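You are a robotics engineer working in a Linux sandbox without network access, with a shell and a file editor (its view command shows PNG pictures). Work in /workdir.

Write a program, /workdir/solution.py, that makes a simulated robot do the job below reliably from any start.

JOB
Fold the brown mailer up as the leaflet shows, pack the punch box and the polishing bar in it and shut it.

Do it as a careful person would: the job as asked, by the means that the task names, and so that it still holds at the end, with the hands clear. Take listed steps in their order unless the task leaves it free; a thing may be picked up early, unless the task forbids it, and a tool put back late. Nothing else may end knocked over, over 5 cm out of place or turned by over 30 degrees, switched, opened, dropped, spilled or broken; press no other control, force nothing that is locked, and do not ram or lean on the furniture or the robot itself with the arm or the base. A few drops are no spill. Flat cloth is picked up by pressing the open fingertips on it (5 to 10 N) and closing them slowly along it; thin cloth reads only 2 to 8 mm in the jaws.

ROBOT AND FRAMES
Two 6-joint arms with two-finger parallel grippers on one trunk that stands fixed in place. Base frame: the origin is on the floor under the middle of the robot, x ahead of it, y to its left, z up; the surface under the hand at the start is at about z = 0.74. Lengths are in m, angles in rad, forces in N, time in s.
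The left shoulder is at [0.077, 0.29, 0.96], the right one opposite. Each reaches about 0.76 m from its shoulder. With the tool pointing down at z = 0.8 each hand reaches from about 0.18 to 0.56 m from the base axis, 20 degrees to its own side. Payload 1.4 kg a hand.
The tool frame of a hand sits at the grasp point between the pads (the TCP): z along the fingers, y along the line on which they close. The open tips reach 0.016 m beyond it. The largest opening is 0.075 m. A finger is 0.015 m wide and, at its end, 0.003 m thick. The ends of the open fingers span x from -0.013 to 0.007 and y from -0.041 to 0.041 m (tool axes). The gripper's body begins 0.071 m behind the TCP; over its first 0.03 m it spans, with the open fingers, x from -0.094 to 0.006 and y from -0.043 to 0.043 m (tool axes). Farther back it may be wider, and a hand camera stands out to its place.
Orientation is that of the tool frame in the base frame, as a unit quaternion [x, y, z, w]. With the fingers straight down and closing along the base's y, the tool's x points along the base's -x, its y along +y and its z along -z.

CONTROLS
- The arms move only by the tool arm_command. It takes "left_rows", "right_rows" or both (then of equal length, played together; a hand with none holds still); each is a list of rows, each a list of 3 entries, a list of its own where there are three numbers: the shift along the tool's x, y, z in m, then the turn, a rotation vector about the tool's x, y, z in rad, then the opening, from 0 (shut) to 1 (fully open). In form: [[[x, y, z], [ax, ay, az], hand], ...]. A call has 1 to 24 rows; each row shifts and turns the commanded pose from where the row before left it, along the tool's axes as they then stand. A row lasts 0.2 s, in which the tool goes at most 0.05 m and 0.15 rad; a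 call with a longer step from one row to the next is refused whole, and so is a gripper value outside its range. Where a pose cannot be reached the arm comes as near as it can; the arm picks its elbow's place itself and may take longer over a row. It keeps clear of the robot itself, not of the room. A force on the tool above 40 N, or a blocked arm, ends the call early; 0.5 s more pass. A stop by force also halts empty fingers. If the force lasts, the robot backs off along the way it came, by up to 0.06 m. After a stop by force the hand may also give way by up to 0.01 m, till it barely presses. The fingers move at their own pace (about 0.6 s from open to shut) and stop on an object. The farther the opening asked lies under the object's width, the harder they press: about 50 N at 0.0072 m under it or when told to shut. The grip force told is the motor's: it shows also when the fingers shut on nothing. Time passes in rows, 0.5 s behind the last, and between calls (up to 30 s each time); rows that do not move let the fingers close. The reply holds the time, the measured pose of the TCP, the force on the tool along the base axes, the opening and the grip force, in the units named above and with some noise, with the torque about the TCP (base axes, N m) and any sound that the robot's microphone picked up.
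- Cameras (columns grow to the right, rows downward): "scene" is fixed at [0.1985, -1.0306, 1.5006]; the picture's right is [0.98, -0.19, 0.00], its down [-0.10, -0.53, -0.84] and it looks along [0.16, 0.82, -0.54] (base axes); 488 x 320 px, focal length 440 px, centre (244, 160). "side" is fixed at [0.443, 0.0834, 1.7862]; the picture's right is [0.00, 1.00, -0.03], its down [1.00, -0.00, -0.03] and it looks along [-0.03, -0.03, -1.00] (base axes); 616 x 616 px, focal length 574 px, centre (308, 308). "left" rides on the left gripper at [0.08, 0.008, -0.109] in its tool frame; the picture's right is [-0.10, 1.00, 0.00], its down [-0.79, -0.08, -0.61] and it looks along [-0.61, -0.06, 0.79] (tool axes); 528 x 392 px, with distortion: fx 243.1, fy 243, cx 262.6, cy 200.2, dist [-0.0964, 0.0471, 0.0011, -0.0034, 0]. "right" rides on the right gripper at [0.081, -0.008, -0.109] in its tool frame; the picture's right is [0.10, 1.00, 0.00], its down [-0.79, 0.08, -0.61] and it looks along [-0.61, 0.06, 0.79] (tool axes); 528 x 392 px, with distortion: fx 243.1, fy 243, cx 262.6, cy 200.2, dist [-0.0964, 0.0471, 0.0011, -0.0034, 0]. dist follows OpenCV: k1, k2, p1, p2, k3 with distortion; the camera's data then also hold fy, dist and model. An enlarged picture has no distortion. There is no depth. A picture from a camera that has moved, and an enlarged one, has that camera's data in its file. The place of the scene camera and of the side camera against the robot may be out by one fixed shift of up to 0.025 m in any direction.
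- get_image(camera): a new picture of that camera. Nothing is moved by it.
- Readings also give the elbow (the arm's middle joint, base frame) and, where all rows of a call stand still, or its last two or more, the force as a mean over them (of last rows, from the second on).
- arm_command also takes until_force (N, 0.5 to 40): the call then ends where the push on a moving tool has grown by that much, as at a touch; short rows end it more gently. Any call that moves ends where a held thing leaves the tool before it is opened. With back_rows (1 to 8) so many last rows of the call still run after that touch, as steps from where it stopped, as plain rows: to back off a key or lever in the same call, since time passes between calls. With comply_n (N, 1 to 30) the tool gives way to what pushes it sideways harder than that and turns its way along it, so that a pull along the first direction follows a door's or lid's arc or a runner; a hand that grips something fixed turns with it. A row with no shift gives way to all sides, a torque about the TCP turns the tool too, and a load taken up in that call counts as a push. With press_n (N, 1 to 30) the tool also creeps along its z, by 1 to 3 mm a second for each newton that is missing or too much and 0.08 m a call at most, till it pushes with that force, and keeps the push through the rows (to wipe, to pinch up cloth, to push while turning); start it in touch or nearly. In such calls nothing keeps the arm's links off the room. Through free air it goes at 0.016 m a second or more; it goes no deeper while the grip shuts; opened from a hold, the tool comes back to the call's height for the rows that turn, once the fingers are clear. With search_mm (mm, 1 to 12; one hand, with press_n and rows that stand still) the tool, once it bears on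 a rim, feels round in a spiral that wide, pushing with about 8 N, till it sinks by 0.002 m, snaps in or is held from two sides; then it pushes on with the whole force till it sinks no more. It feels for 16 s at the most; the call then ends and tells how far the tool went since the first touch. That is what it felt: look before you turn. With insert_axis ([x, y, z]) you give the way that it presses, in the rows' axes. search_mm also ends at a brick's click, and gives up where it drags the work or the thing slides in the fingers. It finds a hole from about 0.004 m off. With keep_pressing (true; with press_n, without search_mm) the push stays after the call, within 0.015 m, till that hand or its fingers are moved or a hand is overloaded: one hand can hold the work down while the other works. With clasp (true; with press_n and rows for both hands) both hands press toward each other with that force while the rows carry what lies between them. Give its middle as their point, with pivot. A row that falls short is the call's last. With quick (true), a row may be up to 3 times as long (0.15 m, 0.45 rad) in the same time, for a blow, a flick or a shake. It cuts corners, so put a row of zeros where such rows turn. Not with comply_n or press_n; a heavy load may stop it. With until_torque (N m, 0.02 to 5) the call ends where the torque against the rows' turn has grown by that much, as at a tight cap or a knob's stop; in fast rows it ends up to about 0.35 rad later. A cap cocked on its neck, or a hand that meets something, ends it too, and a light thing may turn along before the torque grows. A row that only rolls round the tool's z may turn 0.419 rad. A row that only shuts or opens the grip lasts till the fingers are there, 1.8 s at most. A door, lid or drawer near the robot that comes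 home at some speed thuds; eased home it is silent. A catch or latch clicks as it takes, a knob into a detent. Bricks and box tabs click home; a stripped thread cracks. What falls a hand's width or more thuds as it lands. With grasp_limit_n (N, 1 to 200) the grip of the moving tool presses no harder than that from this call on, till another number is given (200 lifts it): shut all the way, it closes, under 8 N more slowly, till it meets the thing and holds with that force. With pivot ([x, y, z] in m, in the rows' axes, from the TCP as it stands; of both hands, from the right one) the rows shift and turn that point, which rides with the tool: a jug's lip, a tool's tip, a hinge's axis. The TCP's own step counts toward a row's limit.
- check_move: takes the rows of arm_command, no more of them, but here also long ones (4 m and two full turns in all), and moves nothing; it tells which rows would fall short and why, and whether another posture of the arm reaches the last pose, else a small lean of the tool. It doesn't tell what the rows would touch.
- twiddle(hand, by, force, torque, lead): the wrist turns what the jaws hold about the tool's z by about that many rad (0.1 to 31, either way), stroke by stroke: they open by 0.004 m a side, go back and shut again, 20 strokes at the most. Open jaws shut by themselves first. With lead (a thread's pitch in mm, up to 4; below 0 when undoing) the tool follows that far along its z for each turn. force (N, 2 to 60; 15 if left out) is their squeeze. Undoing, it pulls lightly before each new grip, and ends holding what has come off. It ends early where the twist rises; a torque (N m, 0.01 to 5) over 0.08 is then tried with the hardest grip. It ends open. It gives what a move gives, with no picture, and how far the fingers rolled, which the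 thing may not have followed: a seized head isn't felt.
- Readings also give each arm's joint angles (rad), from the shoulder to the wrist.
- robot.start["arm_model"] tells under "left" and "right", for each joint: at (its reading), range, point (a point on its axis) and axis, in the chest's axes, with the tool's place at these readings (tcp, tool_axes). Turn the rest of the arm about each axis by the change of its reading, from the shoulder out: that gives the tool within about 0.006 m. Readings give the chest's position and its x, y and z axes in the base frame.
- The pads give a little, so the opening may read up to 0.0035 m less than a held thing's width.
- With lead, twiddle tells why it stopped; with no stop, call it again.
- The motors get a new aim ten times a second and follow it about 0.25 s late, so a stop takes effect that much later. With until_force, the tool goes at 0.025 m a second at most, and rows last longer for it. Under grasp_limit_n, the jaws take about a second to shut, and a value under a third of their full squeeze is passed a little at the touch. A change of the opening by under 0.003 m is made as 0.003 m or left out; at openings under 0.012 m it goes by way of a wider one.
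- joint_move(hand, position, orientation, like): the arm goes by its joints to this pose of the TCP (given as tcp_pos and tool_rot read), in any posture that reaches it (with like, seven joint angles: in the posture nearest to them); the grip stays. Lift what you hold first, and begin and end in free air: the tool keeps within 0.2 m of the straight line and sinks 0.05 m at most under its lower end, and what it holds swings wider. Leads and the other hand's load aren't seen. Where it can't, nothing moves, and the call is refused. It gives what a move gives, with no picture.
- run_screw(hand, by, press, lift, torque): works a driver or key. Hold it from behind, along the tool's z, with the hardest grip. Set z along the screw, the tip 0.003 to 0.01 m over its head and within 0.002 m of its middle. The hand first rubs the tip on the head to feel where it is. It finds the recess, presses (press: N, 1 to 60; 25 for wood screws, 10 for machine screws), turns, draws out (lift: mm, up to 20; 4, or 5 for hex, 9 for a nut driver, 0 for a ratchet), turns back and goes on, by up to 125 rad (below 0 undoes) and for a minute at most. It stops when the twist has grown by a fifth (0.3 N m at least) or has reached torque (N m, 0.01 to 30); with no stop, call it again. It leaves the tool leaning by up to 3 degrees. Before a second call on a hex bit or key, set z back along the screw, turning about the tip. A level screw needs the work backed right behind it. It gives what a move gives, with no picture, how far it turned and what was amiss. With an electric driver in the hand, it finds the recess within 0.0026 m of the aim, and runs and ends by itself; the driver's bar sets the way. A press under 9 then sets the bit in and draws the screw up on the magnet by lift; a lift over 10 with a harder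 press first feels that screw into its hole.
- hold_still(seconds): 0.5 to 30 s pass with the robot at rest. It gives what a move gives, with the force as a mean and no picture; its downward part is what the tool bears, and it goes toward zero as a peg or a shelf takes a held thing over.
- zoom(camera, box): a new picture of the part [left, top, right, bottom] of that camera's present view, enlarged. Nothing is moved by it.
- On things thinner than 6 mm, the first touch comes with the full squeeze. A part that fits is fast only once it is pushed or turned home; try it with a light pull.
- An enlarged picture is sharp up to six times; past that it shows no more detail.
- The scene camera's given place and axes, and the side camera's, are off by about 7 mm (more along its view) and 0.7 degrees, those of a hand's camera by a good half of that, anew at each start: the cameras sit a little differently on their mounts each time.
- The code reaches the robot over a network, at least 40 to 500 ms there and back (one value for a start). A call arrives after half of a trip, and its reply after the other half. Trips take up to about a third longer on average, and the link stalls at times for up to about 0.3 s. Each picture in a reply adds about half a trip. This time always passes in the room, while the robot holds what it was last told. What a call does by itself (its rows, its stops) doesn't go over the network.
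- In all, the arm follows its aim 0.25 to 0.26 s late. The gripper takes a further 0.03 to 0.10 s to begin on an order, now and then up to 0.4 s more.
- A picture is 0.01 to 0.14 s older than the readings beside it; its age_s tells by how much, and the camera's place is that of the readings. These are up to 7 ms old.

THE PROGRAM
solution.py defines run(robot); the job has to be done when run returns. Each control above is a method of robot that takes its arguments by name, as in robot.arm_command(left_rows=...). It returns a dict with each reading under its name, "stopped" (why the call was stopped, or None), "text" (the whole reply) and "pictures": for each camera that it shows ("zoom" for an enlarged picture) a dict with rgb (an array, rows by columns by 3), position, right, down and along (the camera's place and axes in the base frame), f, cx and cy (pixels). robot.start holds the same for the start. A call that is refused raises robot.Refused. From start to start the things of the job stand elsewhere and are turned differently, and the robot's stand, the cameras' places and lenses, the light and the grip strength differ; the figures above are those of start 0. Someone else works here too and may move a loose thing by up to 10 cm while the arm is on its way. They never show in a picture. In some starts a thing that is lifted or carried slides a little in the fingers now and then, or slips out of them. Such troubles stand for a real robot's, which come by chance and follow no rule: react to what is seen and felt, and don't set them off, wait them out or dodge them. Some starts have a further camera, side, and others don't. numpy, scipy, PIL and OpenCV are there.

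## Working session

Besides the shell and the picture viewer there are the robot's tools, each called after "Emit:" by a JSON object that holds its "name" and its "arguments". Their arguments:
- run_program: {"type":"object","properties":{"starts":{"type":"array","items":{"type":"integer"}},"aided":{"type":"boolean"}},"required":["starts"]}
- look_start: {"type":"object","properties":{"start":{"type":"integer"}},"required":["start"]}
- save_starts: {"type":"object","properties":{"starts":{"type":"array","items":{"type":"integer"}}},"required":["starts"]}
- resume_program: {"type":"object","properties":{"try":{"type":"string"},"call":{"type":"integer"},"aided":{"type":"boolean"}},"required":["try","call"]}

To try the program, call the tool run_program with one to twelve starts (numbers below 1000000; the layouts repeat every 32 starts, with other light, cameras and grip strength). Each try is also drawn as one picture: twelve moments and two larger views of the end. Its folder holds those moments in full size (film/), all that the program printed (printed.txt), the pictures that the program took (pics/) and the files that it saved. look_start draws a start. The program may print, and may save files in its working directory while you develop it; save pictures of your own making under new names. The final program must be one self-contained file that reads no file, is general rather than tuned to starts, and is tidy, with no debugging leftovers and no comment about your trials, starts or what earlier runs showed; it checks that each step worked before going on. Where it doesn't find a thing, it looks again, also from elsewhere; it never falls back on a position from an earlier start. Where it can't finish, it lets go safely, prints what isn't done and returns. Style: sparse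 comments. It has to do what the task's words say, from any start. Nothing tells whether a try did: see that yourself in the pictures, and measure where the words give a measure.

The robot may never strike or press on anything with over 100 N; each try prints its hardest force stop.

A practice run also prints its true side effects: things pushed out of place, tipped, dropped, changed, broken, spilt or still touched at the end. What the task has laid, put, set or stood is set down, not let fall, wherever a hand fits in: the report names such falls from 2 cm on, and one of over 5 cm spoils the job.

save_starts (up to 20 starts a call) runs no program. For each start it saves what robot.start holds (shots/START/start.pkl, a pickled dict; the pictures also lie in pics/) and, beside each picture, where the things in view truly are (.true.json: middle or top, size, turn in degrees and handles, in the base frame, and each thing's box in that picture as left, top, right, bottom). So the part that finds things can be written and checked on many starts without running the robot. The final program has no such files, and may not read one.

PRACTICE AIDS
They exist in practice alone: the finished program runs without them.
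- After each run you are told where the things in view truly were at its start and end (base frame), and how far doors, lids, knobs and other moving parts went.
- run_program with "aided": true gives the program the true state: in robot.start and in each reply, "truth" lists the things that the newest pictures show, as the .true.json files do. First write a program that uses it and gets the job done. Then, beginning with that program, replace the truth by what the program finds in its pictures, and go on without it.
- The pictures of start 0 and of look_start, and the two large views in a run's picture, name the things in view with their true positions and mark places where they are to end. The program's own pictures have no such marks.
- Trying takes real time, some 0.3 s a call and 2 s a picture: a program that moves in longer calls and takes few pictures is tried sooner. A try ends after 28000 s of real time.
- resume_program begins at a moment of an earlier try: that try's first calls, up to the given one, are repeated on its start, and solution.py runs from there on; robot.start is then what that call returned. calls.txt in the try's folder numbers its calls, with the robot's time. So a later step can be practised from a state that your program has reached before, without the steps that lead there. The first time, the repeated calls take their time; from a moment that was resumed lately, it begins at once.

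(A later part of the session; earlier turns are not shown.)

```bash
cd /workdir; ls; wc -l src/*.py; cat src/g_*.py
```

```text
a.txt
b.txt
bak
cal.pkl
clr.py
col.pkl
col2.pkl
dev
dr2.py
dry.py
ed.py
edges.pkl
geo.py
last.sh
lay.py
lk.py
mk.py
mont.py
off.py
old
ortho.py
pics
resume.pkl
runs
shots
solution.py
src
start0
summ.py
sv.py
t.py
t2.py
t3.py
t5.py
tr.py
tt.py
   103 src/a_geom.py
   161 src/b_mailer.py
   206 src/c_arm.py
   382 src/d_vision.py
   187 src/e_rig.py
   191 src/f_scout.py
   841 src/g_job.py
  2071 total
# ---------------------------------------------------------------- the job

def ends(hand, *panels):
    return [panel + hand.name[0].upper() for panel in panels]


def lid_grip(m, force=ZERO):
    return m.grip('lid', 56, 150, 212, -1, force)


def across_wall(m, lean, tilt):
    """Tool axes with the jaws across a side wall; the tool leans in from the side and away from the robot."""
    down, back = m.dir(-sin(lean), 0, -cos(lean)), m.dir(0, 1, 0)
    return axes_of(down * sin(tilt) - back * cos(tilt), down * cos(tilt) + back * sin(tilt))


def jaw_on(point, normal, axes, opening, gap, push):
    """The finger that lies toward +opening touches a face at this point and pushes against its normal."""
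    corner = axes[:, 0] * (1.5 - 5.5 * np.clip(axes[:, 0] @ normal / .08, -1, 1)) + opening * (gap / 2 + 3 * (opening @ normal < 0))
    return Way(point - corner / 1e3, axes, gap, -push * normal)


def vee(m, lid, tuck, tilt, force, gap=None, reach=32, lid_reach=None, out=0):
    """The jaws astride the corner of lid and tuck flap, one finger on the outside of each."""
    bent = m.to(lid=lid, tuck=tuck)
    across, down, aside = m.dir(0, cos(tilt), sin(tilt)), m.dir(0, sin(tilt), -cos(tilt)), m.dir(1, 0, 0)
    axes = axes_of(down * sin(50) + aside * cos(50), down * cos(50) - aside * sin(50))
    if gap is None:
        point, normal = bent.at(25, 198 + reach, -1.5 - out, 'tuck'), bent.dir(0, 0, -1, 'lid')
        gap = (bent.at(0, 198, -1.5, 'lid') - point) @ normal / (across @ normal) * 1e3
    else:
        point = bent.at(25, 198 - lid_reach, -1.5, 'lid') - across * gap / 1e3
    return Way(point + across * gap / 2e3 - axes[:, 0] * .007, axes, gap, m.dir(0, -force[1], -force[0]))


def item_grip(pose, flip, lean, tilt):
    axes = about(UP, pose[2] + flip) @ about(AHEAD, tilt) @ about(LEFT, -lean) @ DOWN
    return Way(vec(*pose[:2], TABLE + .007 + .009 * abs(sin(tilt))) + axes[:, 2] * (.006, .006, 0), axes)


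class Job(Scout):
    def __init__(self, robot):
        super().__init__(robot)
        self.held = self.lid_hand = None
        self.rounds = 0

    def home(self, x=.44, y=0, turn=0):
        """A pose with the front wall toward the robot."""
        return vec(x + max(0, self.edge - .38), y, turn - 90)

    def stations(self):
        """Poses with the lid toward the lid hand: to begin, to fold the front wall and to fold the back wall."""
        x, side = np.clip(self.edge + .13, .405, .455), self.lid_hand.side
        return [vec(x, y * side, 90 + turn * side) for x, y, turn in ((x, -.02, -90), (x, -.1, -70), (min(x, .435), .04, -117))]

    # Small moves

    def press(self, hand, point, axes, force):
        tip = point + UP * HALF_CARD - tip_corner(axes, UP)
        self.travel(hand, Way(tip + UP * .035, axes, 0))
        hand.line(Way(tip + UP * .012))
        hand.line(Way(tip), Way(force=force), step=.006)
        self.go()

    def enter(self, hand, way, gap, offset):
        self.travel(hand, Way(way.tip + offset, way.axes, gap))
        hand.line(Way(way.tip), step=.015)

    def pinch(self, hand, way, gap, offset):
        self.enter(hand, way, gap, offset)
        hand.pause(5, gap=0)
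        self.go()
        if not 1.2 < hand.opening < 7:
            raise Trouble(f'the {hand.name} hand missed the card')

    def sweep(self, hand, m, flap, contact, angle, end, radius, push, most):
        """Pushes a flap round its crease; the push follows what the flap turns out to need."""
        aside, last = 0, angle
        for _ in range(16):
            goal = min(end, max(angle + 17, 28))
            for step in np.linspace(last, goal, 2 + int(abs(goal - last) / 9))[1:]:
                bent = m.to(**{flap: step})
                ahead, out = bent.dir(0, 0, 1, flap), bent.dir(flap != 'tuck', flap == 'tuck', 0, flap)
                force = ahead * push * np.interp(step, (0, 17, 32, 60), (0, 1, 1, .68)) + out * aside
                hand.line(replace(contact(step), force=force), step=.01)
            self.braced(hand)
            lag, slope = hand.lag(), hand.jacobian(hand.measured)
            angle, last = goal + np.degrees(np.arctan2(lag @ ahead, radius + lag @ out)), goal
            if angle > end - 5:
                return push * .68
            give = slope / STIFFNESS @ slope.T
            push = np.clip(push - np.clip(.7 * (lag @ ahead) / (ahead @ give @ ahead), -1.2, 1.5), .5, most)
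            aside = np.clip(.7 * aside - .35 * (lag @ out) / (out @ give @ out), -1, 1)
        raise Trouble(f'the {flap} does not give')

    # Holding the mailer by its lid

    def hold_lid(self, hand, pose):
        """The hand takes the lid, unless it has it, and carries the mailer to the pose."""
        if self.holder is not hand:
            if self.holder:
                self.carry(self.home())
                self.let_go()
                self.look()
            self.fetch(self.home())
            self.held = self.mailer.of(hand)
            way = lid_grip(self.held)
            self.pinch(hand, way, 34, -.07 * way.axes[:, 2])
            self.holder = hand
        self.carry(pose)

    def carry(self, pose):
        self.retire(self.other(self.holder))
        if self.holder.way.force.any():
            self.holder.line(lid_grip(self.held, -UP))
        self.holder.line(*[lid_grip(self.held.to(self.held.toward(pose, part))) for part in np.arange(1, 7) / 6], step=.015)
        self.go()
        self.held, self.mailer = self.held.to(pose), self.mailer.to(pose)

    def upright(self):
        """Raises back wall and lid into one upright plane and presses the mailer on the table.

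        The hand also pushes forward, or the lid's spring would tip the box back.
        """
        hand, m, lid, back = self.holder, self.held, self.held['lid'], self.held.dir(0, 1, 0)
        if not self.firm:
            hand.line(lid_grip(m.to(back=88, lid=lid + 7), -UP), lid_grip(m.to(back=92, lid=lid + 5), -4 * UP), step=.008)
        hand.line(Way(force=-14 * UP - 2 * back), lid_grip(m.to(back=92, lid=6), -14 * UP - 3 * back),
                  lid_grip(m.to(back=92, lid=-3), -14 * UP - 3.4 * back), step=.008)
        self.go()
        for _ in range(4):
            behind = hand.lag() @ back
            if self.firm and behind < .001:
                shift = back * max(behind - .003, -.008)
                m, self.mailer = (each.to(each.pose + shift) for each in (m, self.mailer))
                hand.line(hand.way.shifted(shift), Way())
            elif not self.firm and abs(behind) > .0025:
                hand.pause(3, force=hand.way.force - np.clip(behind * 120, -.6, 1) * back)
            self.go()
        self.held, self.mailer = m.to(back=89, lid=11), self.mailer.to(back=89, lid=0)

    def square_back(self):
        """Sets the back wall upright by sight; aslant, it would hold its ear in the way of the side wall."""
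        hand, back = self.holder, self.held.dir(0, 1, 0)
        for _ in range(5):
            if self.glance() <= SEEN or 87 < self.mailer['back'] < 92:
                break
            short = np.clip(89.5 - self.mailer['back'], -4, 6)
            hand.line(Way(hand.way.tip - back * short / 1e3, force=hand.way.force - back * short * .12), Way(), Way(), Way())
            self.go()
        self.held = self.held.to(self.mailer.pose)

    def let_go(self):
        if self.holder:
            self.holder.withdraw(.08, 34)
            self.go()
            self.holder, self.mailer = None, self.mailer.to(lid=9)

    # Laying the blank out

    def lay_out(self):
        """Turns the blank's lid to the nearer side, with the items out of the way."""
        self.lid_hand = self.left if abs(wrap(self.mailer.pose[2])) < 90 else self.right
        self.clear_table()
        self.look()
        for _ in range(14):
            goal = self.stations()[0]
            if abs(wrap(goal[2] - self.mailer.pose[2])) < 7 and norm(self.mailer.to(goal).at(0, 20, 0) - self.mailer.at(0, 20, 0)) < .015:
                self.clear_table()
                return self.look()
            self.drag()
            self.look(moving=False)
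        raise Trouble('the blank does not follow the fingers')

    def drag(self):
        """One stroke of two fingertips on the blank. It slips under them, so they go farther than it has to."""
        m, goal = self.mailer, self.stations()[0]
        middle, turn = m.at(0, 20, 0), wrap(goal[2] - m.pose[2])
        off = m.to(goal).at(0, 20, 0) - middle
        turn, off = np.clip(turn * 1.7 + np.clip(turn * 2, -12, 12), -80, 80), off * min(1.5, .1 / norm(off))

        def stroke(hand, part, span):
            points = [middle + off * k + about(UP, turn * part * (k - .5)) @ LEFT * span * hand.side for k in np.linspace(0, 1, 16)]
            options = [[Way(point, hand.aim(*aim)) for point in points] for aim in ((45, 25), (30, 40), (75, 25), (80, 40))]
            return next((ways for ways in options if self.ease(hand, *ways[::5]) > .05), None)

        plans = ([stroke(hand, part, span) for hand in self.hands] for span in (.085, .07) for part in (1, .6, .2))
        strokes = next((plan for plan in plans if all(plan)), None)
        if strokes is None:
            raise Trouble('the blank is out of reach')
        for hand, ways in zip(self.hands, strokes):
            self.press(hand, ways[0].tip, ways[0].axes, -5 * UP)
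        for hand, ways in zip(self.hands, strokes):
            offset = hand.way.tip - ways[0].tip
            hand.line(*[Way(b.tip + offset, force=2.2 * unit(b.tip - a.tip) - 5 * UP) for a, b in zip(ways, ways[1:])])
        self.go()
        for hand in self.hands:
            hand.shift(UP * .04)
            hand.pause(3, gap=OPEN)
        self.go()
        self.mailer = m.to(m.pose + (*off[:2] * .65, turn * .5))

    def fetch(self, pose):
        """Brings a mailer that has strayed back to the pose: by its front wall, once that stands."""
        def path(part, hand, w, heading, camera):
            m = self.mailer.of(hand)
            return [m.to(m.toward(pose, part * k)).grip('front', w, -80, heading, camera, -UP) for k in np.linspace(0, 1, 9)]

        def worth(option):
            hand, ways = option[1], path(*option)
            ease = self.ease(hand, *ways[::2], *[way.shifted(-.06 * way.axes[:, 2]) for way in ways[::8]])
            if ease < .02:
                return -1
            room = self.clearance(hand, hand.balls(hand.posture(ways[0].tip, ways[0].axes), 30)).min()
            return option[0] + min(ease, .2) + 100 * min(room - .004, 0) - abs(option[2]) * .001

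        for _ in range(4):
            if self.holder or self.mailer.near(pose, .035, 12) or self.mailer['lid'] > 45:
                return
            if self.mailer['front'] < 30:
                return self.lay_out()
            self.retire(*self.hands)
            option = max(itertools.product((1, .6, .3), self.hands, (25, 40, -25), (122, 105, 90, 70), (1, -1)), key=worth)
            if worth(option) < 0:
                return
            (part, hand), ways = option[:2], path(*option)
            self.pinch(hand, ways[0], 30, -.05 * ways[0].axes[:, 2])
            hand.line(*ways, step=.015)
            self.settle(hand)
            self.mailer = self.mailer.to(self.mailer.toward(pose, part))
            hand.withdraw(.06, 22)
            self.go()
            self.look()

    # Front and back wall

    def crease_lid(self):
        """Bends the lid up a little, by pushing on the tuck flap's cut edge, so that fingers fit under it."""
        self.lay_out()
        hand, other = self.lid_hand, self.other(self.lid_hand)
        m = self.mailer.of(hand)
        self.press(other, m.at(0, 85, 0), other.aim(90, 30, 90), m.dir(0, 4, -17))

        def edge(lid, beyond=0, force=None):
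            return Way(m.to(lid=lid).at(0, 249.5 + beyond, -1, 'tuck') + m.dir(0, .003, 0), force=force)

        start = max(0, m['lid'] - 1)
        self.travel(hand, Way(edge(start, 7).tip + UP * .035, hand.aim(90, 4, 90), 0))
        hand.line(edge(start, 7).shifted(UP * .012))
        hand.line(edge(start, 7).shifted(-.002 * UP), edge(start, -8).shifted(-.001 * UP), edge(start, 0, m.dir(0, -9, -2.5)), step=.004)
        self.go()
        for angles in ((2, 5, 8, 12), (16, 20, 25), (30, 36), (42, 48)):
            hand.line(*[edge(lid, 0, m.to(lid=lid).dir(0, -9, min(1.6, lid * .08), 'lid')) for lid in angles if lid > start], step=.008)
            self.go()
        hand.line(edge(35, 0, m.dir(0, -3, 0)), edge(25, 10, ZERO), edge(25, 30))
        self.go()
        other.shift(UP * .06)
        self.go()
        self.mailer = m.to(lid=15)

    def fold_front(self):
        """One hand rocks the blank by its raised lid; the other takes the front wall and bends it well over."""
        hand, other = self.lid_hand, self.other(self.lid_hand)
        start, bend, leave = self.stations()
        self.fetch(start if self.mailer['front'] < 30 else bend)
        m = self.mailer.of(hand)

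        def grip(front, pose=None, lift=0, push=0, heading=100):
            return m.to(pose, lift=lift, front=front).grip('front', 30, -72, heading, 1, -push * UP)

        if m['front'] < 30:
            self.travel(hand, Way(m.at(0, 150, 25, 'lid'), hand.aim(70, 30), 0))
            hand.line(Way(m.at(0, 150, 4)), Way(force=-6 * UP), step=.006)
            self.go()
            self.mailer = m.to(rock=-m['lid'], lift=m['lid'])
            self.pinch(other, grip(30, lift=20.5, heading=110), 57, m.dir(0, -.06, 0))
            self.mailer = m
            hand.shift(UP * .07)
            self.retire(hand)
            other.line(grip(40, lift=8, heading=110), grip(50, push=5, heading=108), grip(60, push=5, heading=105), step=.01)
        else:
            way = grip(m['front'])
            self.retire(hand)
            self.pinch(other, way, 30, -.05 * way.axes[:, 2])
        first = max(60, m['front'])
        other.line(*[grip(first + (90 - first) * k, m.toward(bend, k), push=3) for k in np.linspace(0, 1, 8)], step=.02)
        other.line(*[grip(front, bend, push=6) for front in (100, 110, 120, 128, 134, 138)], step=.01)
        self.wait(7)
        other.line(*[grip(front, bend, push=2) for front in (125, 110, 95, 80)])
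        other.line(*[grip(80, m.to(bend).toward(leave, k), push=1) for k in np.arange(1, 10) / 9], step=.02)
        self.settle(other)
        other.withdraw(.06, 22)
        self.go()
        self.mailer = m.to(leave, front=80)

    def fold_back(self):
        """One hand takes the tuck flap and swings the back wall over, then turns the front toward the robot."""
        hand, other = self.lid_hand, self.other(self.lid_hand)
< truncated lines 345-578 >
...vel(hand, over)
        seen[2] = pose[2] + wrap(seen[2] - pose[2], 180)
        self.items[name], way = seen, item_grip(seen, *option)
        if (norm(seen[:2] - pose[:2]) > .03 or abs(seen[2] - pose[2]) > 20
                or self.ease(hand, way, way.shifted(-.03 * way.axes[:, 2])) < -.01):
            return False
        hand.line(Way(way.tip - .03 * way.axes[:, 2], way.axes, 56), way, step=.012)
        hand.pause(5, gap=0)
        self.go(grasp_limit_n=30)
        if not 30 < hand.opening < 43:
            hand.withdraw(.06, 60)
            self.go(grasp_limit_n=200)
            return False
        axes, middle, half = item_box(name, self.items.pop(name))
        places = middle + np.linspace(-1, 1, 5)[:, None] * axes[:, 0] * (half[0] - .012)
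        hand.load = np.c_[(places - way.tip) @ way.axes + TCP_TO_TIP, np.full(5, .02)]
        hand.shift(UP * .03, step=.015)
        self.go()
        return True

    def set_down(self, hand, way):
        hand.line(way, Way(force=-3 * UP), Way(), step=.005)
        self.go()
        if hand.opening < 12:
            raise Trouble('an item slipped out of the fingers')
        hand.pause(3, gap=44, force=ZERO)
        hand.load = hand.load[:0]
        self.go(grasp_limit_n=200)

    def needed(self):
        """Boxes round the table space that the mailer and the hands will sweep."""
        start, bend, leave = self.stations()
        boxes, last = [], self.mailer.to(front=self.mailer['front'])
        for goal, creases in (start, {}), (bend, {'front': 90}), (leave, {}), (self.home(), {'back': 90}):
            moved = [last.to(last.toward(goal, part), **creases) for part in np.linspace(0, 1, 7)]
            boxes += [box for mailer in moved for box in mailer.boxes()]
            last = moved[-1]
        zones = [(self.lid_hand, start, (35, -170), (40, 75)), (self.lid_hand, start, (-10, 255), (40, 30)),
                 (self.lid_hand, leave, (85, 255), (105, 50))] + [(hand, self.home(), (245, 88), (67, 62)) for hand in self.hands]
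        for hand, pose, middle, half in zones:
            m = flat_blank(pose).of(hand)
            boxes.append((m.axes[0], m.at(*middle, 0), vec(*half, 20) / 1e3))
        return boxes

    def spare(self, name, poses, boxes):
        """How far an item at each of the poses is from the boxes."""
        rim = vec(*[(x, y, -.8) for x in np.linspace(-1, 1, 5) for y in (-1, 1)]) * ITEM_HALF[name]
        rims = np.array([middle + rim @ axes.T for axes, middle, _ in (item_box(name, pose) for pose in poses)])
        return np.min([box_distance(rims, boxes[k:k + 40]).min(1) for k in range(0, len(boxes), 40)], 0)

    def parking(self, hand, name, boxes, least):
        """A grip, a pose clear of the boxes from which the item can be packed, and the waypoint that lays it there."""
        low, high = (self.edge - .008, .15), (self.leaflet(), self.widths[hand] - .003)
        poses = vec(*itertools.product(np.arange(.225, .7, .015), np.arange(.2, .48, .015), range(-90, 90, 30)))
        extent = np.abs(np.stack([cos(poses[:, 2]), sin(poses[:, 2])], 1))
        extent = extent * ITEM_HALF[name][0] + extent[:, ::-1] * ITEM_HALF[name][1]
        poses = poses[((poses[:, :2] - extent > low) & (poses[:, :2] + extent < high)).all(1)] * (1, hand.side, 1)
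        spare = self.spare(name, poses, boxes)
        order = np.argsort(.04 * norm(poses[:, :2] - self.items[name][:2]) - np.minimum(spare, .03))
        options = self.grips(hand, self.items[name], (20, 5, 32, 42, -8, -20), (0, -7, 7, -14, 14))
        for goal in poses[order[spare[order] > least][:200]]:
            if len(self.packing_grips(hand, goal)) > 2:
                for (flip, lean, tilt), turn in itertools.product(options[:12], (0, 180)):
                    way = item_grip(goal, turn, lean, tilt / 2)
                    if self.ease(hand, way, way.shifted(UP * .05)) > .03:
                        return (flip, lean, tilt), goal, way

    def park(self, hand, name, boxes):
        """Moves an item that is too near the boxes, or that cannot be packed from where it lies."""
        if name not in self.items:
            self.locate(name)
        for _ in range(4):
            pose = self.items[name]
            spare = self.spare(name, [pose], boxes)[0] if self.packing_grips(hand, pose) else -1
            if spare > .008 or not (plan := self.parking(hand, name, boxes, spare + .005)):
                return
            option, goal, way = plan
            if self.pick(hand, name, option):
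                self.travel(hand, replace(way, gap=0).shifted(UP * .03))
                hand.line(way.shifted(UP * .01))
                self.set_down(hand, way)
                self.items[name] = goal
                hand.shift(UP * .05)
                self.go()

    def clear_table(self):
        for hand, name in zip(self.hands, ITEM_HALF):
            self.park(hand, name, self.needed())

    def pack(self, hand, name, level):
        other = self.other(hand)
        self.hold_lid(other, self.home(.42, .04 * other.side, -19 * other.side))
        self.upright()
        self.look()
        for _ in range(4):
            self.park(hand, name, self.mailer.boxes())
            options = self.packing_grips(hand, self.items[name])
            if options and self.pick(hand, name, options[0]):
                break
        else:
            raise Trouble(f'the {name} cannot be taken')
        m = self.mailer.of(hand)

        def over(v, height, tilt):
            axes = about(UP, m.pose[2] + 90 + 3 * hand.side) @ about(LEFT, -tilt) @ hand.aim(90, 35)
            return Way(m.at(-3.5, v, height + 8.5), axes)

        way_in = [over(-60, 110, 14), over(-10, 85, 14), over(3, 55, 12), over(5, level + 14, 8)]
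        self.travel(hand, replace(way_in[0], gap=0).shifted(m.dir(.13, -.02, .02)))
        hand.line(way_in[0])
        hand.line(*way_in[1:], step=.013)
        self.set_down(hand, over(5, level, 6.5))
        hand.line(*way_in[::-1], step=.015)
        self.go()

    def packed(self, name):
        return name not in self.items and any(tinted_area(view, name, self.mailer) > 2e-4 for view in self.views)

    # Wings, tuck flap and lid

    def fold_wing(self, hand):
        """Pushes the wing on the hand's side round, then squeezes it against the lid."""
        m = self.mailer.of(hand)
        axes = axes_of(m.dir(cos(72), -sin(72), 0, 'lid'), m.dir(-sin(72), -cos(72), 0, 'lid'))

        def contact(angle, gap=None, push=0):
            bent = m.to(wing=angle)
            return jaw_on(bent.at(98, np.interp(angle, (100, 150), (158, 150)), -1.5, 'wing'), bent.dir(0, 0, -1, 'wing'), axes,
                          m.dir(0, 0, 1, 'lid'), np.interp(angle, (30, 90), (0, 44)) if gap is None else gap, push)

        start = m['wing'] - 22
        self.enter(hand, contact(start), contact(start).gap, m.dir(.04, 0, -.012))
        push = self.sweep(hand, m, 'wing', contact, start, 105, .031, 3.3, 6)
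        hand.line(contact(118, 39, push * .7), contact(130, 33, push * .3), contact(142, 26), contact(152, 20), contact(163, 14), step=.01)
        self.braced(hand)
        self.wait(3)
        hand.line(contact(140, 30), contact(120, 40), contact(100, 46), contact(75, 46), step=.015)
        hand.shift(m.dir(.06, 0, .01))
        self.go()
        self.mailer = m.to(wing=91)

    def offer_lid(self):
        if self.holder is not self.left or not self.mailer.near(self.home(.43, 0, 7), .015, 4):
            self.hold_lid(self.left, self.home(.43, 0, 7))
            self.upright()
            self.look()

    def fold_first_wing(self):
        self.offer_lid()
        self.fold_wing(self.right)

    def pinch_tuck(self, hand, v):
        way = self.mailer.of(hand).grip('tuck', 18, v, -135, -1)
        self.pinch(hand, way, 30, -.06 * way.axes[:, 2])

    def fold_tuck(self):
        """Bends the tuck flap in a pinch, then pushes it farther with the upper finger."""
        self.offer_lid()
        hand, m = self.right, self.mailer.of(self.right)
        self.pinch_tuck(hand, 230)
        hand.line(*[m.to(tuck=tuck).grip('tuck', 18, 230, -135, -1) for tuck in np.linspace(m['tuck'], 72, 6)], step=.012)
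        self.go()
        axes, normal = hand.way.axes, m.to(tuck=72).dir(0, 0, 1, 'tuck')

        def contact(angle, gap=32, push=0):
            bent = m.to(tuck=angle)
            return Way(bent.at(20, 236, -1.5, 'tuck') + normal * gap / 2e3, axes, gap, bent.dir(0, 0, push, 'tuck'))

        hand.line(contact(72, 16, 1.5), contact(70, 32, 2), Way(), step=.006)
        self.braced(hand)
        self.sweep(hand, m, 'tuck', contact, 70, 124, .036, 6.2, 9)
        self.wait(2)
        hand.line(contact(105, 32, 2), contact(85, 32, 1), contact(60, 32), step=.012)
        self.braced(hand)
        hand.withdraw(.05)
        self.go()
        self.mailer = m.to(tuck=73)

    def fold_last_wing(self, hand):
        """With a bent wing the lid offers no hold, so the other hand holds the tuck flap."""
        other = self.other(hand)
        self.fetch(self.home(.43, 0, 4))
        self.pinch_tuck(other, 220)
        other.line(Way(force=-7 * UP))
        self.go()
        mailer = self.mailer
        self.let_go()
        self.mailer = mailer
        self.fold_wing(hand)
        other.withdraw(.05, 34)
        self.go()
        self.mailer = self.mailer.to(lid=8)

    def lower_lid(self, hand, m):
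        """Squeezes the tuck flap in and carries the lid down, while the other hand keeps the box from sliding."""
        other, lid, tuck = self.other(hand), m['lid'], m['tuck']
        self.retire(hand)
        self.press(other, m.of(other).at(76, -15, 59.5), other.aim(85, 50, 80), -10 * UP)

        def corner(more, tuck, tilt, *args, **options):
            return vee(m, lid + more, tuck, min(lid + tilt, 28), *args, **options)

        self.enter(hand, corner(0, tuck, -25, (0, 0), 62, lid_reach=39), 62, m.dir(0, .004, .045))
        hand.line(corner(6, tuck + 12, -23, (1.2, 0), 58, lid_reach=38), corner(12, 95, -21, (2, 0), 52, lid_reach=37), step=.006)
        self.go()
        hand.line(corner(14, 104, -19, (2.3, .4), reach=36), corner(15, 112, -17, (2.3, .6), reach=35),
                  corner(17, 119, -13, (2.3, .8), reach=34), Way(), step=.006)
        self.go()
        steps = (40, 12, (2.8, 1)), (48, 20, (2.8, .8)), (56, 26, (2.8, .6)), (62, 28, (3, .4)), (68, 28, (3.5, .2))
        hand.line(*[vee(m, angle, 119, tilt, force) for angle, tilt, force in steps if angle > min(lid + 17, 65)], step=.006)
        self.go()
        self.mailer = m.to(lid=68, tuck=115)
        other.shift(m.dir(-.015, 0, .03))
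        self.go()

    def shut(self):
        """One hand brings the lid down till the tuck flap is in; the other presses it home."""
        hand, other = self.hands
        self.fetch(self.home(.43, 0, 4))
        for each in self.hands:
            if self.angle(each, 'wing') < 82 and self.mailer['lid'] < 25:
                self.fold_last_wing(each)
                self.look(['wingL', 'wingR', 'lid', 'tuck'])
        if lowered := self.mailer['lid'] < 62:
            self.lower_lid(hand, self.mailer.of(hand))
        m, axes = self.mailer.of(other), other.aim(80, 42)

        def on_lid(more, push=0):
            return Way(m.to(lid=min(m['lid'] + more, 91)).at(42, 178, -1.5, 'lid') - tip_corner(axes, UP), axes, 0, -push * UP)

        self.travel(other, on_lid(-8).shifted(m.dir(.05, 0, .05)))
        other.line(on_lid(-6).shifted(UP * .01))
        other.line(on_lid(2), on_lid(4, 3), step=.006)
        self.go()
        if lowered:
            hand.withdraw(.08, 46)
            self.go()
        other.line(on_lid(14, 4), on_lid(30, 5), on_lid(30, 9), step=.006)
        self.wait(20)
        other.shift(UP * .06)
        self.go()
        self.mailer = m.to(lid=91, tuck=90)

    # The whole

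    def recover(self):
        """Takes both hands off whatever they touch."""
        self.holder = None
        for hand in self.hands:
            hand.cancel()
            hand.line(Way(gap=min(OPEN, hand.opening + 25) if hand.opening > 1 else None, force=ZERO))
            hand.pause(2)
            for way in (-.05 * hand.way.axes[:, 2], UP * .04):
                if self.ease(hand, hand.way.shifted(way)) > 0:
                    hand.shift(way)
            hand.load = hand.load[:0]
        self.go(grasp_limit_n=200)

    def angle(self, hand, panel):
        return self.mailer.of(hand)[panel]

    def stages(self):
        """The job in the leaflet's order: (goal, action, the panels that it moves, the test that it is done)."""
        yield 'raise the lid', self.crease_lid, ['lid'], lambda: self.mailer['lid'] > 10
        yield 'fold the front wall', self.fold_front, ['front', 'lid'], lambda: self.mailer['front'] > 72
        yield 'fold the back wall', self.fold_back, ['back', 'lid'], lambda: self.mailer['back'] > 68
        for hand in self.hands:
            yield (f'fold the {hand.name} ears', partial(self.fold_ears, hand), ends(hand, 'front_ear', 'back_ear') + ['back'],
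                   lambda hand=hand: not self.open_ears(hand))
        for hand in self.right, self.left:
            yield (f'lock the {hand.name} side wall', partial(self.fold_side, hand), ends(hand, 'outer', 'top', 'inner'),
                   partial(self.locked, hand))
        for hand, name, level in (self.left, 'punch box', 0), (self.right, 'polishing bar', 17):
            yield f'pack the {name}', partial(self.pack, hand, name, level), ['floor'], partial(self.packed, name)
        yield 'fold the right wing', self.fold_first_wing, ['wingR'], lambda: self.mailer['wingR'] > 81
        yield 'fold the tuck flap', self.fold_tuck, ['tuck'], lambda: self.mailer['tuck'] > 61
        yield 'fold the left wing', partial(self.fold_last_wing, self.left), ['wingL', 'lid'], lambda: self.mailer['wingL'] > 81
        yield 'shut the lid', self.shut, ['lid', 'tuck', 'wingL', 'wingR'], lambda: self.mailer['lid'] > 87

    def achieve(self, goal, act, worked=None, done=None):
        """Repeats an action till it has run through and, where there is a test, a look shows that it has worked."""
        for _ in range(4):
            try:
                act()
                if not done:
                    return True
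            except Trouble as trouble:
                print(f'{goal}: {trouble}')
                self.recover()
            if done:
                self.look(worked)
                if done():
                    return True
        return False

    def work(self):
        stages = [('find the blank and the items', self.survey), *self.stages()]
        try:
            while stages and self.achieve(*stages[0]):
                del stages[0]
        except Trouble as trouble:
            print(trouble)
        if stages:
            print('not done:', ', '.join(stage[0] for stage in stages))
            self.recover()
        self.retire(*self.hands)


def run(robot):
    Job(robot).work()
```

```bash
cd /workdir; sed -n 340,582p src/g_job.py
```

```text
        self.pinch(other, way, 30, -.05 * way.axes[:, 2])
        pose = steady.pose if steady.near(self.home(), .015, 6) else self.home()
        other.line(*[grip(85, 1, steady.toward(pose, k)) for k in np.linspace(0, 1, 5)], grip(85, 7, pose), step=.015)
        self.go()
        self.mailer = steady.to(pose, front=85)
        if pose is not steady.pose:
            self.holder = other
            self.look()
            self.holder = None
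        for ear in self.open_ears(hand):
            self.fold_ear(hand, ear)
        other.line(grip(steady['front'], 1, pose))
        other.withdraw(.07, 22)
        hand.shift(UP * .05)
        self.go()

    def fold_ear(self, hand, ear):
        m, front = self.mailer.of(hand), ear == 'front_ear'

        def contact(angle, push=0):
            bent = m.to(**{ear: angle})
            normal = bent.dir(0, 0, -1, ear)
            axes = hand.aim(np.interp(angle, (0, 90, 150), (65, 60, 72) if front else (80, 60, 58)), 52,
                            np.interp(angle, (90, 140), (90, 102)))
            height = -66 if front else np.interp(angle, (90, 146), (63, 56))
            point = bent.at(np.interp(angle, (60, 140), (109, 105)), height, -1.5, ear)
            return Way(point - tip_corner(axes, normal), axes, 0, -push * normal)

        start = m[ear] - 22
        self.enter(hand, contact(start), 0, m.dir(.04, 0, .012))
        for angles in ((-5, 8, 20, 35), (50, 65, 80, 95), (110, 125, 137, 146)):
            hand.line(*[contact(angle, np.interp(angle - m[ear], (0, 17), (0, 2.7))) for angle in angles if angle > start], step=.008)
            self.go()
        self.wait(4)
        hand.line(*[contact(angle, np.interp(angle, (85, 150), (0, 2.7))) for angle in (135, 120, 105, 90, 75)], step=.015)
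        hand.shift(m.dir(.045, 0, .03))
        self.go()
        self.mailer = m.to(**{ear: 90})

    def fold_side(self, hand):
        other, panels = self.other(hand), ends(hand, 'outer', 'top', 'inner')
        curled = self.angle(hand, 'top') + self.angle(hand, 'inner') > 50
        self.clicked = False
        if self.holder is not other or not curled:
            self.hold_lid(other, self.home(turn=4 * other.side))
            self.look()
        if not curled:
            self.roll(hand, self.mailer.of(hand))
        else:
            if not other.way.force.any():
                self.upright()
            self.square_back()
            self.roll_again(hand, self.mailer.of(hand))
        self.mailer = self.mailer.of(hand).to(outer=90, top=90, inner=90, front_ear=90, back_ear=90)
        self.seat(hand, self.mailer)
        if not self.clicked:
            self.look(panels, moving=False)
        if self.angle(hand, 'outer') > 83:
            self.lock(hand, self.mailer.of(hand))
            self.mailer, self.rounds = self.mailer.to(front=88), self.rounds + 1

    def locked(self, hand):
        """A side wall is fast if it stands by itself and its tab has clicked, or if it has stood through three rounds."""
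        standing = self.angle(hand, 'outer') > 83
        fast = standing and (self.clicked or self.rounds > 2)
        self.rounds = self.rounds if standing and not fast else 0
        if fast:
            self.firm += ends(hand, 'outer', 'top', 'inner', 'front_ear', 'back_ear')
            self.mailer = self.mailer.to(**dict.fromkeys(self.firm, 90))
        return fast

    def roll(self, hand, m):
        """Gets a finger under the side's three panels, raises them and rolls them over the ears."""
        def contact(angles, v, lean, tilt, gap, push, reach=38):
            bent = m.to(**dict(zip(('outer', 'top', 'inner'), angles)))
            return jaw_on(bent.at(144.2 + reach, v, -1.5, 'inner'), bent.dir(0, 0, -1, 'inner'), across_wall(m, lean, tilt),
                          m.dir(-cos(lean), 0, sin(lean)), gap, push)

        self.holder.line(*[lid_grip(self.held.to(rock=rock)) for rock in (0, 8, 16)])
        self.go()
        self.mailer = m.to(rock=14)
        self.enter(hand, Way(m.at(190, 24, 6), across_wall(m, 55, 0)), 0, m.dir(.035, 0, 0))
        self.go()
        hand.line(contact((12, 1, 1), 22, 55, 0, 0, 1, 44), step=.008)
        self.holder.line(*[lid_grip(self.held.to(rock=rock)) for rock in (8, 0)])
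        self.go()
        self.mailer, self.held = (each.to(each.pose - m.dir(0, .004, 0)) for each in (m, self.held))
        self.upright()
        self.mailer = self.mailer.to(outer=10, top=5, inner=4)
        self.square_back()
        m = self.mailer
        hand.line(*[contact((outer, 5, 4), v, lean, tilt, 0, 1.7) for outer, v, lean, tilt in (
            (25, 18, 55, 4), (40, 13, 55, 10), (55, 9, 52, 16), (70, 4, 48, 21), (88, 0, 45, 25))], step=.015)
        self.go()
        hand.line(*[contact((90, 8, 6), 0, lean, 27, gap, 2, reach)
                    for lean, gap, reach in zip((44, 43, 42, 41, 40, 40), range(10, 70, 10), range(36, 18, -3))])
        self.go()
        for top, lean, tilt in (25, 40, 29), (45, 38, 32), (65, 35, 35), (80, 33, 38), (88, 32, 38):
            way = contact((92, top, 10), 0, lean, tilt, 64, 3.5, 21)
            hand.line(replace(way, force=way.force if top < 70 else -3.5 * UP), step=.012)
        self.go()
        hand.line(*[contact((91, 90, inner), 0, lean, 39, gap, 3.5, reach)
                    for inner, lean, gap, reach in ((16, 30, 62, 29), (24, 24, 56, 35), (35, 16, 47, 36), (48, 10, 38, 36))], step=.012)
        self.go()

    def roll_again(self, hand, m):
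        """Takes a side that has sprung back between the open jaws; the outer finger raises it."""
        def contact(outer, lean, tilt, gap, push, reach):
            bent = m.to(outer=outer)
            return jaw_on(bent.at(78 + reach, 0, -1.5, 'outer'), bent.dir(0, 0, -1, 'outer'), across_wall(m, lean, tilt),
                          m.dir(cos(lean), 0, -sin(lean)), gap, push)

        outer = m['outer']
        if outer < 35:
            self.enter(hand, contact(max(3, outer - 12), 55, 10, 0, 0, 52), 0, m.dir(.04, 0, .005))
            hand.line(*[contact(angle, 55, 20, 0, push, 50) for angle, push in ((30, 1.5), (50, 2), (70, 2), (92, 2), (70, 1), (30, 0))],
                      step=.01)
            hand.shift(m.dir(.04, 0, .01))
            self.go()
            outer = 48
            self.mailer = m.to(outer=outer)
        way = contact(outer - 12, 52, 25, OPEN - 1, 0, 36)
        self.enter(hand, way, way.gap, -.07 * way.axes[:, 2])
        hand.line(*[contact(outer + (91 - outer) * k, 52 - 10 * k, 25 + 9 * k, OPEN - 1, 1.5, 36 - 8 * k) for k in (0, .35, .7, 1)], step=.008)
        self.go()
        hand.line(*[contact(91, lean, 38, gap, 1, reach) for lean, gap, reach in ((33, 64, 25), (22, 52, 25), (10, 40, 27))], step=.008)
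        hand.line(Way(force=-2.5 * UP))
        self.go()

    def seat(self, hand, m):
        """Squeezes inner and outer wall together, then strokes lightly down them to draw the tab into its slot."""
        def astride(width, height, push=0, gap=None):
            return Way(m.at(79.5 - width / 2, 0, height), across_wall(m, 0, 36), gap, push * m.dir(0, .28, -1))

        hand.line(astride(33, 29, 2, 33), astride(25, 25, 1, 25), Way())
        self.go()
        for height in (22, 15, 14, 13):
            hand.line(astride(20, height + 1, gap=0), astride(12, height))
            hand.pause(6)
            self.go(grasp_limit_n=40)
            if hand.opening < 11:
                break
            hand.line(astride(24, 22, gap=27), Way(), Way(), astride(24, 15, 2), Way())
            self.go()
        for gap in (9.2, 9.6, 9.3):
            hand.line(astride(10, 22, gap=20), Way(), Way(), astride(10, 20), Way())
            self.go(grasp_limit_n=200)
            hand.pause(5, gap=gap)
            self.go()
            hand.line(astride(10, 14, 20), Way(), Way(), astride(10, 14))
            self.go()
            if self.clicked:
                break
        hand.line(astride(20, 16, gap=30), astride(50, 30, gap=70), Way(), step=.01)
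        hand.withdraw(.07)
        self.go()

    def lock(self, hand, m):
        axes = across_wall(m, 0, 34)
        tip = m.at(72, -6, 61) - tip_corner(axes, UP)
        self.travel(hand, Way(tip + UP * .03, axes, 0))
        hand.line(Way(tip + UP * .012))
        hand.line(Way(tip), Way(force=m.dir(0, 6, -25)), Way(), step=.006)
        hand.shift(UP * .04)
        self.go()

    # The items

    def grips(self, hand, pose, leans, tilts):
        """The ways (flip, lean, tilt) to take an item at this pose, the best first."""
        def worth(option):
            way = item_grip(pose, *option)
            ease = self.ease(hand, way, way.shifted(UP * .07), *[way.shifted(-back * way.axes[:, 2]) for back in (.03, .07)])
            return ease if ease < .02 else min(ease, .2) + 1 - .008 * abs(option[2] - tilts[0]) - .002 * abs(option[1] - leans[0])

        rated = [(worth(option), option) for option in itertools.product((0, 180), leans, tilts)]
        return [option for value, option in sorted(rated, reverse=True) if value > .02]

    def packing_grips(self, hand, pose):
        return self.grips(hand, pose, (35, 31), np.array([-6, 0, -11]) * hand.side)

    def pick(self, hand, name, option):
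        """Looks at an item from just over it, takes it and lifts it. Tells whether it was there."""
        pose = self.items[name]
        way = item_grip(pose, *option)
        over = Way(way.tip - .07 * way.axes[:, 2], way.axes, OPEN)
        self.travel(hand, over)
        hand.pause(2)
        self.go()
        seen, score = find_item(self.picture(hand.name), name, pose[:2], (.04, .04))
        if score < .3:
            seen = self.locate(name)
            self.travel(hand, over)
        seen[2] = pose[2] + wrap(seen[2] - pose[2], 180)
        self.items[name], way = seen, item_grip(seen, *option)
        if (norm(seen[:2] - pose[:2]) > .03 or abs(seen[2] - pose[2]) > 20
                or self.ease(hand, way, way.shifted(-.03 * way.axes[:, 2])) < -.01):
            return False
        hand.line(Way(way.tip - .03 * way.axes[:, 2], way.axes, 56), way, step=.012)
        hand.pause(5, gap=0)
        self.go(grasp_limit_n=30)
        if not 30 < hand.opening < 43:
            hand.withdraw(.06, 60)
            self.go(grasp_limit_n=200)
            return False
        axes, middle, half = item_box(name, self.items.pop(name))
        places = middle + np.linspace(-1, 1, 5)[:, None] * axes[:, 0] * (half[0] - .012)
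        hand.load = np.c_[(places - way.tip) @ way.axes + TCP_TO_TIP, np.full(5, .02)]
        hand.shift(UP * .03, step=.015)
        self.go()
        return True

    def set_down(self, hand, way):
        hand.line(way, Way(force=-3 * UP), Way(), step=.005)
        self.go()
        if hand.opening < 12:
            raise Trouble('an item slipped out of the fingers')
        hand.pause(3, gap=44, force=ZERO)
        hand.load = hand.load[:0]
        self.go(grasp_limit_n=200)

    def needed(self):
        """Boxes round the table space that the mailer and the hands will sweep."""
        start, bend, leave = self.stations()
        boxes, last = [], self.mailer.to(front=self.mailer['front'])
        for goal, creases in (start, {}), (bend, {'front': 90}), (leave, {}), (self.home(), {'back': 90}):
            moved = [last.to(last.toward(goal, part), **creases) for part in np.linspace(0, 1, 7)]
            boxes += [box for mailer in moved for box in mailer.boxes()]
            last = moved[-1]
        zones = [(self.lid_hand, start, (35, -170), (40, 75)), (self.lid_hand, start, (-10, 255), (40, 30)),
                 (self.lid_hand, leave, (85, 255), (105, 50))] + [(hand, self.home(), (245, 88), (67, 62)) for hand in self.hands]
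        for hand, pose, middle, half in zones:
            m = flat_blank(pose).of(hand)
            boxes.append((m.axes[0], m.at(*middle, 0), vec(*half, 20) / 1e3))
        return boxes

    def spare(self, name, poses, boxes):
        """How far an item at each of the poses is from the boxes."""
        rim = vec(*[(x, y, -.8) for x in np.linspace(-1, 1, 5) for y in (-1, 1)]) * ITEM_HALF[name]
        rims = np.array([middle + rim @ axes.T for axes, middle, _ in (item_box(name, pose) for pose in poses)])
        return np.min([box_distance(rims, boxes[k:k + 40]).min(1) for k in range(0, len(boxes), 40)], 0)

    def parking(self, hand, name, boxes, least):
```

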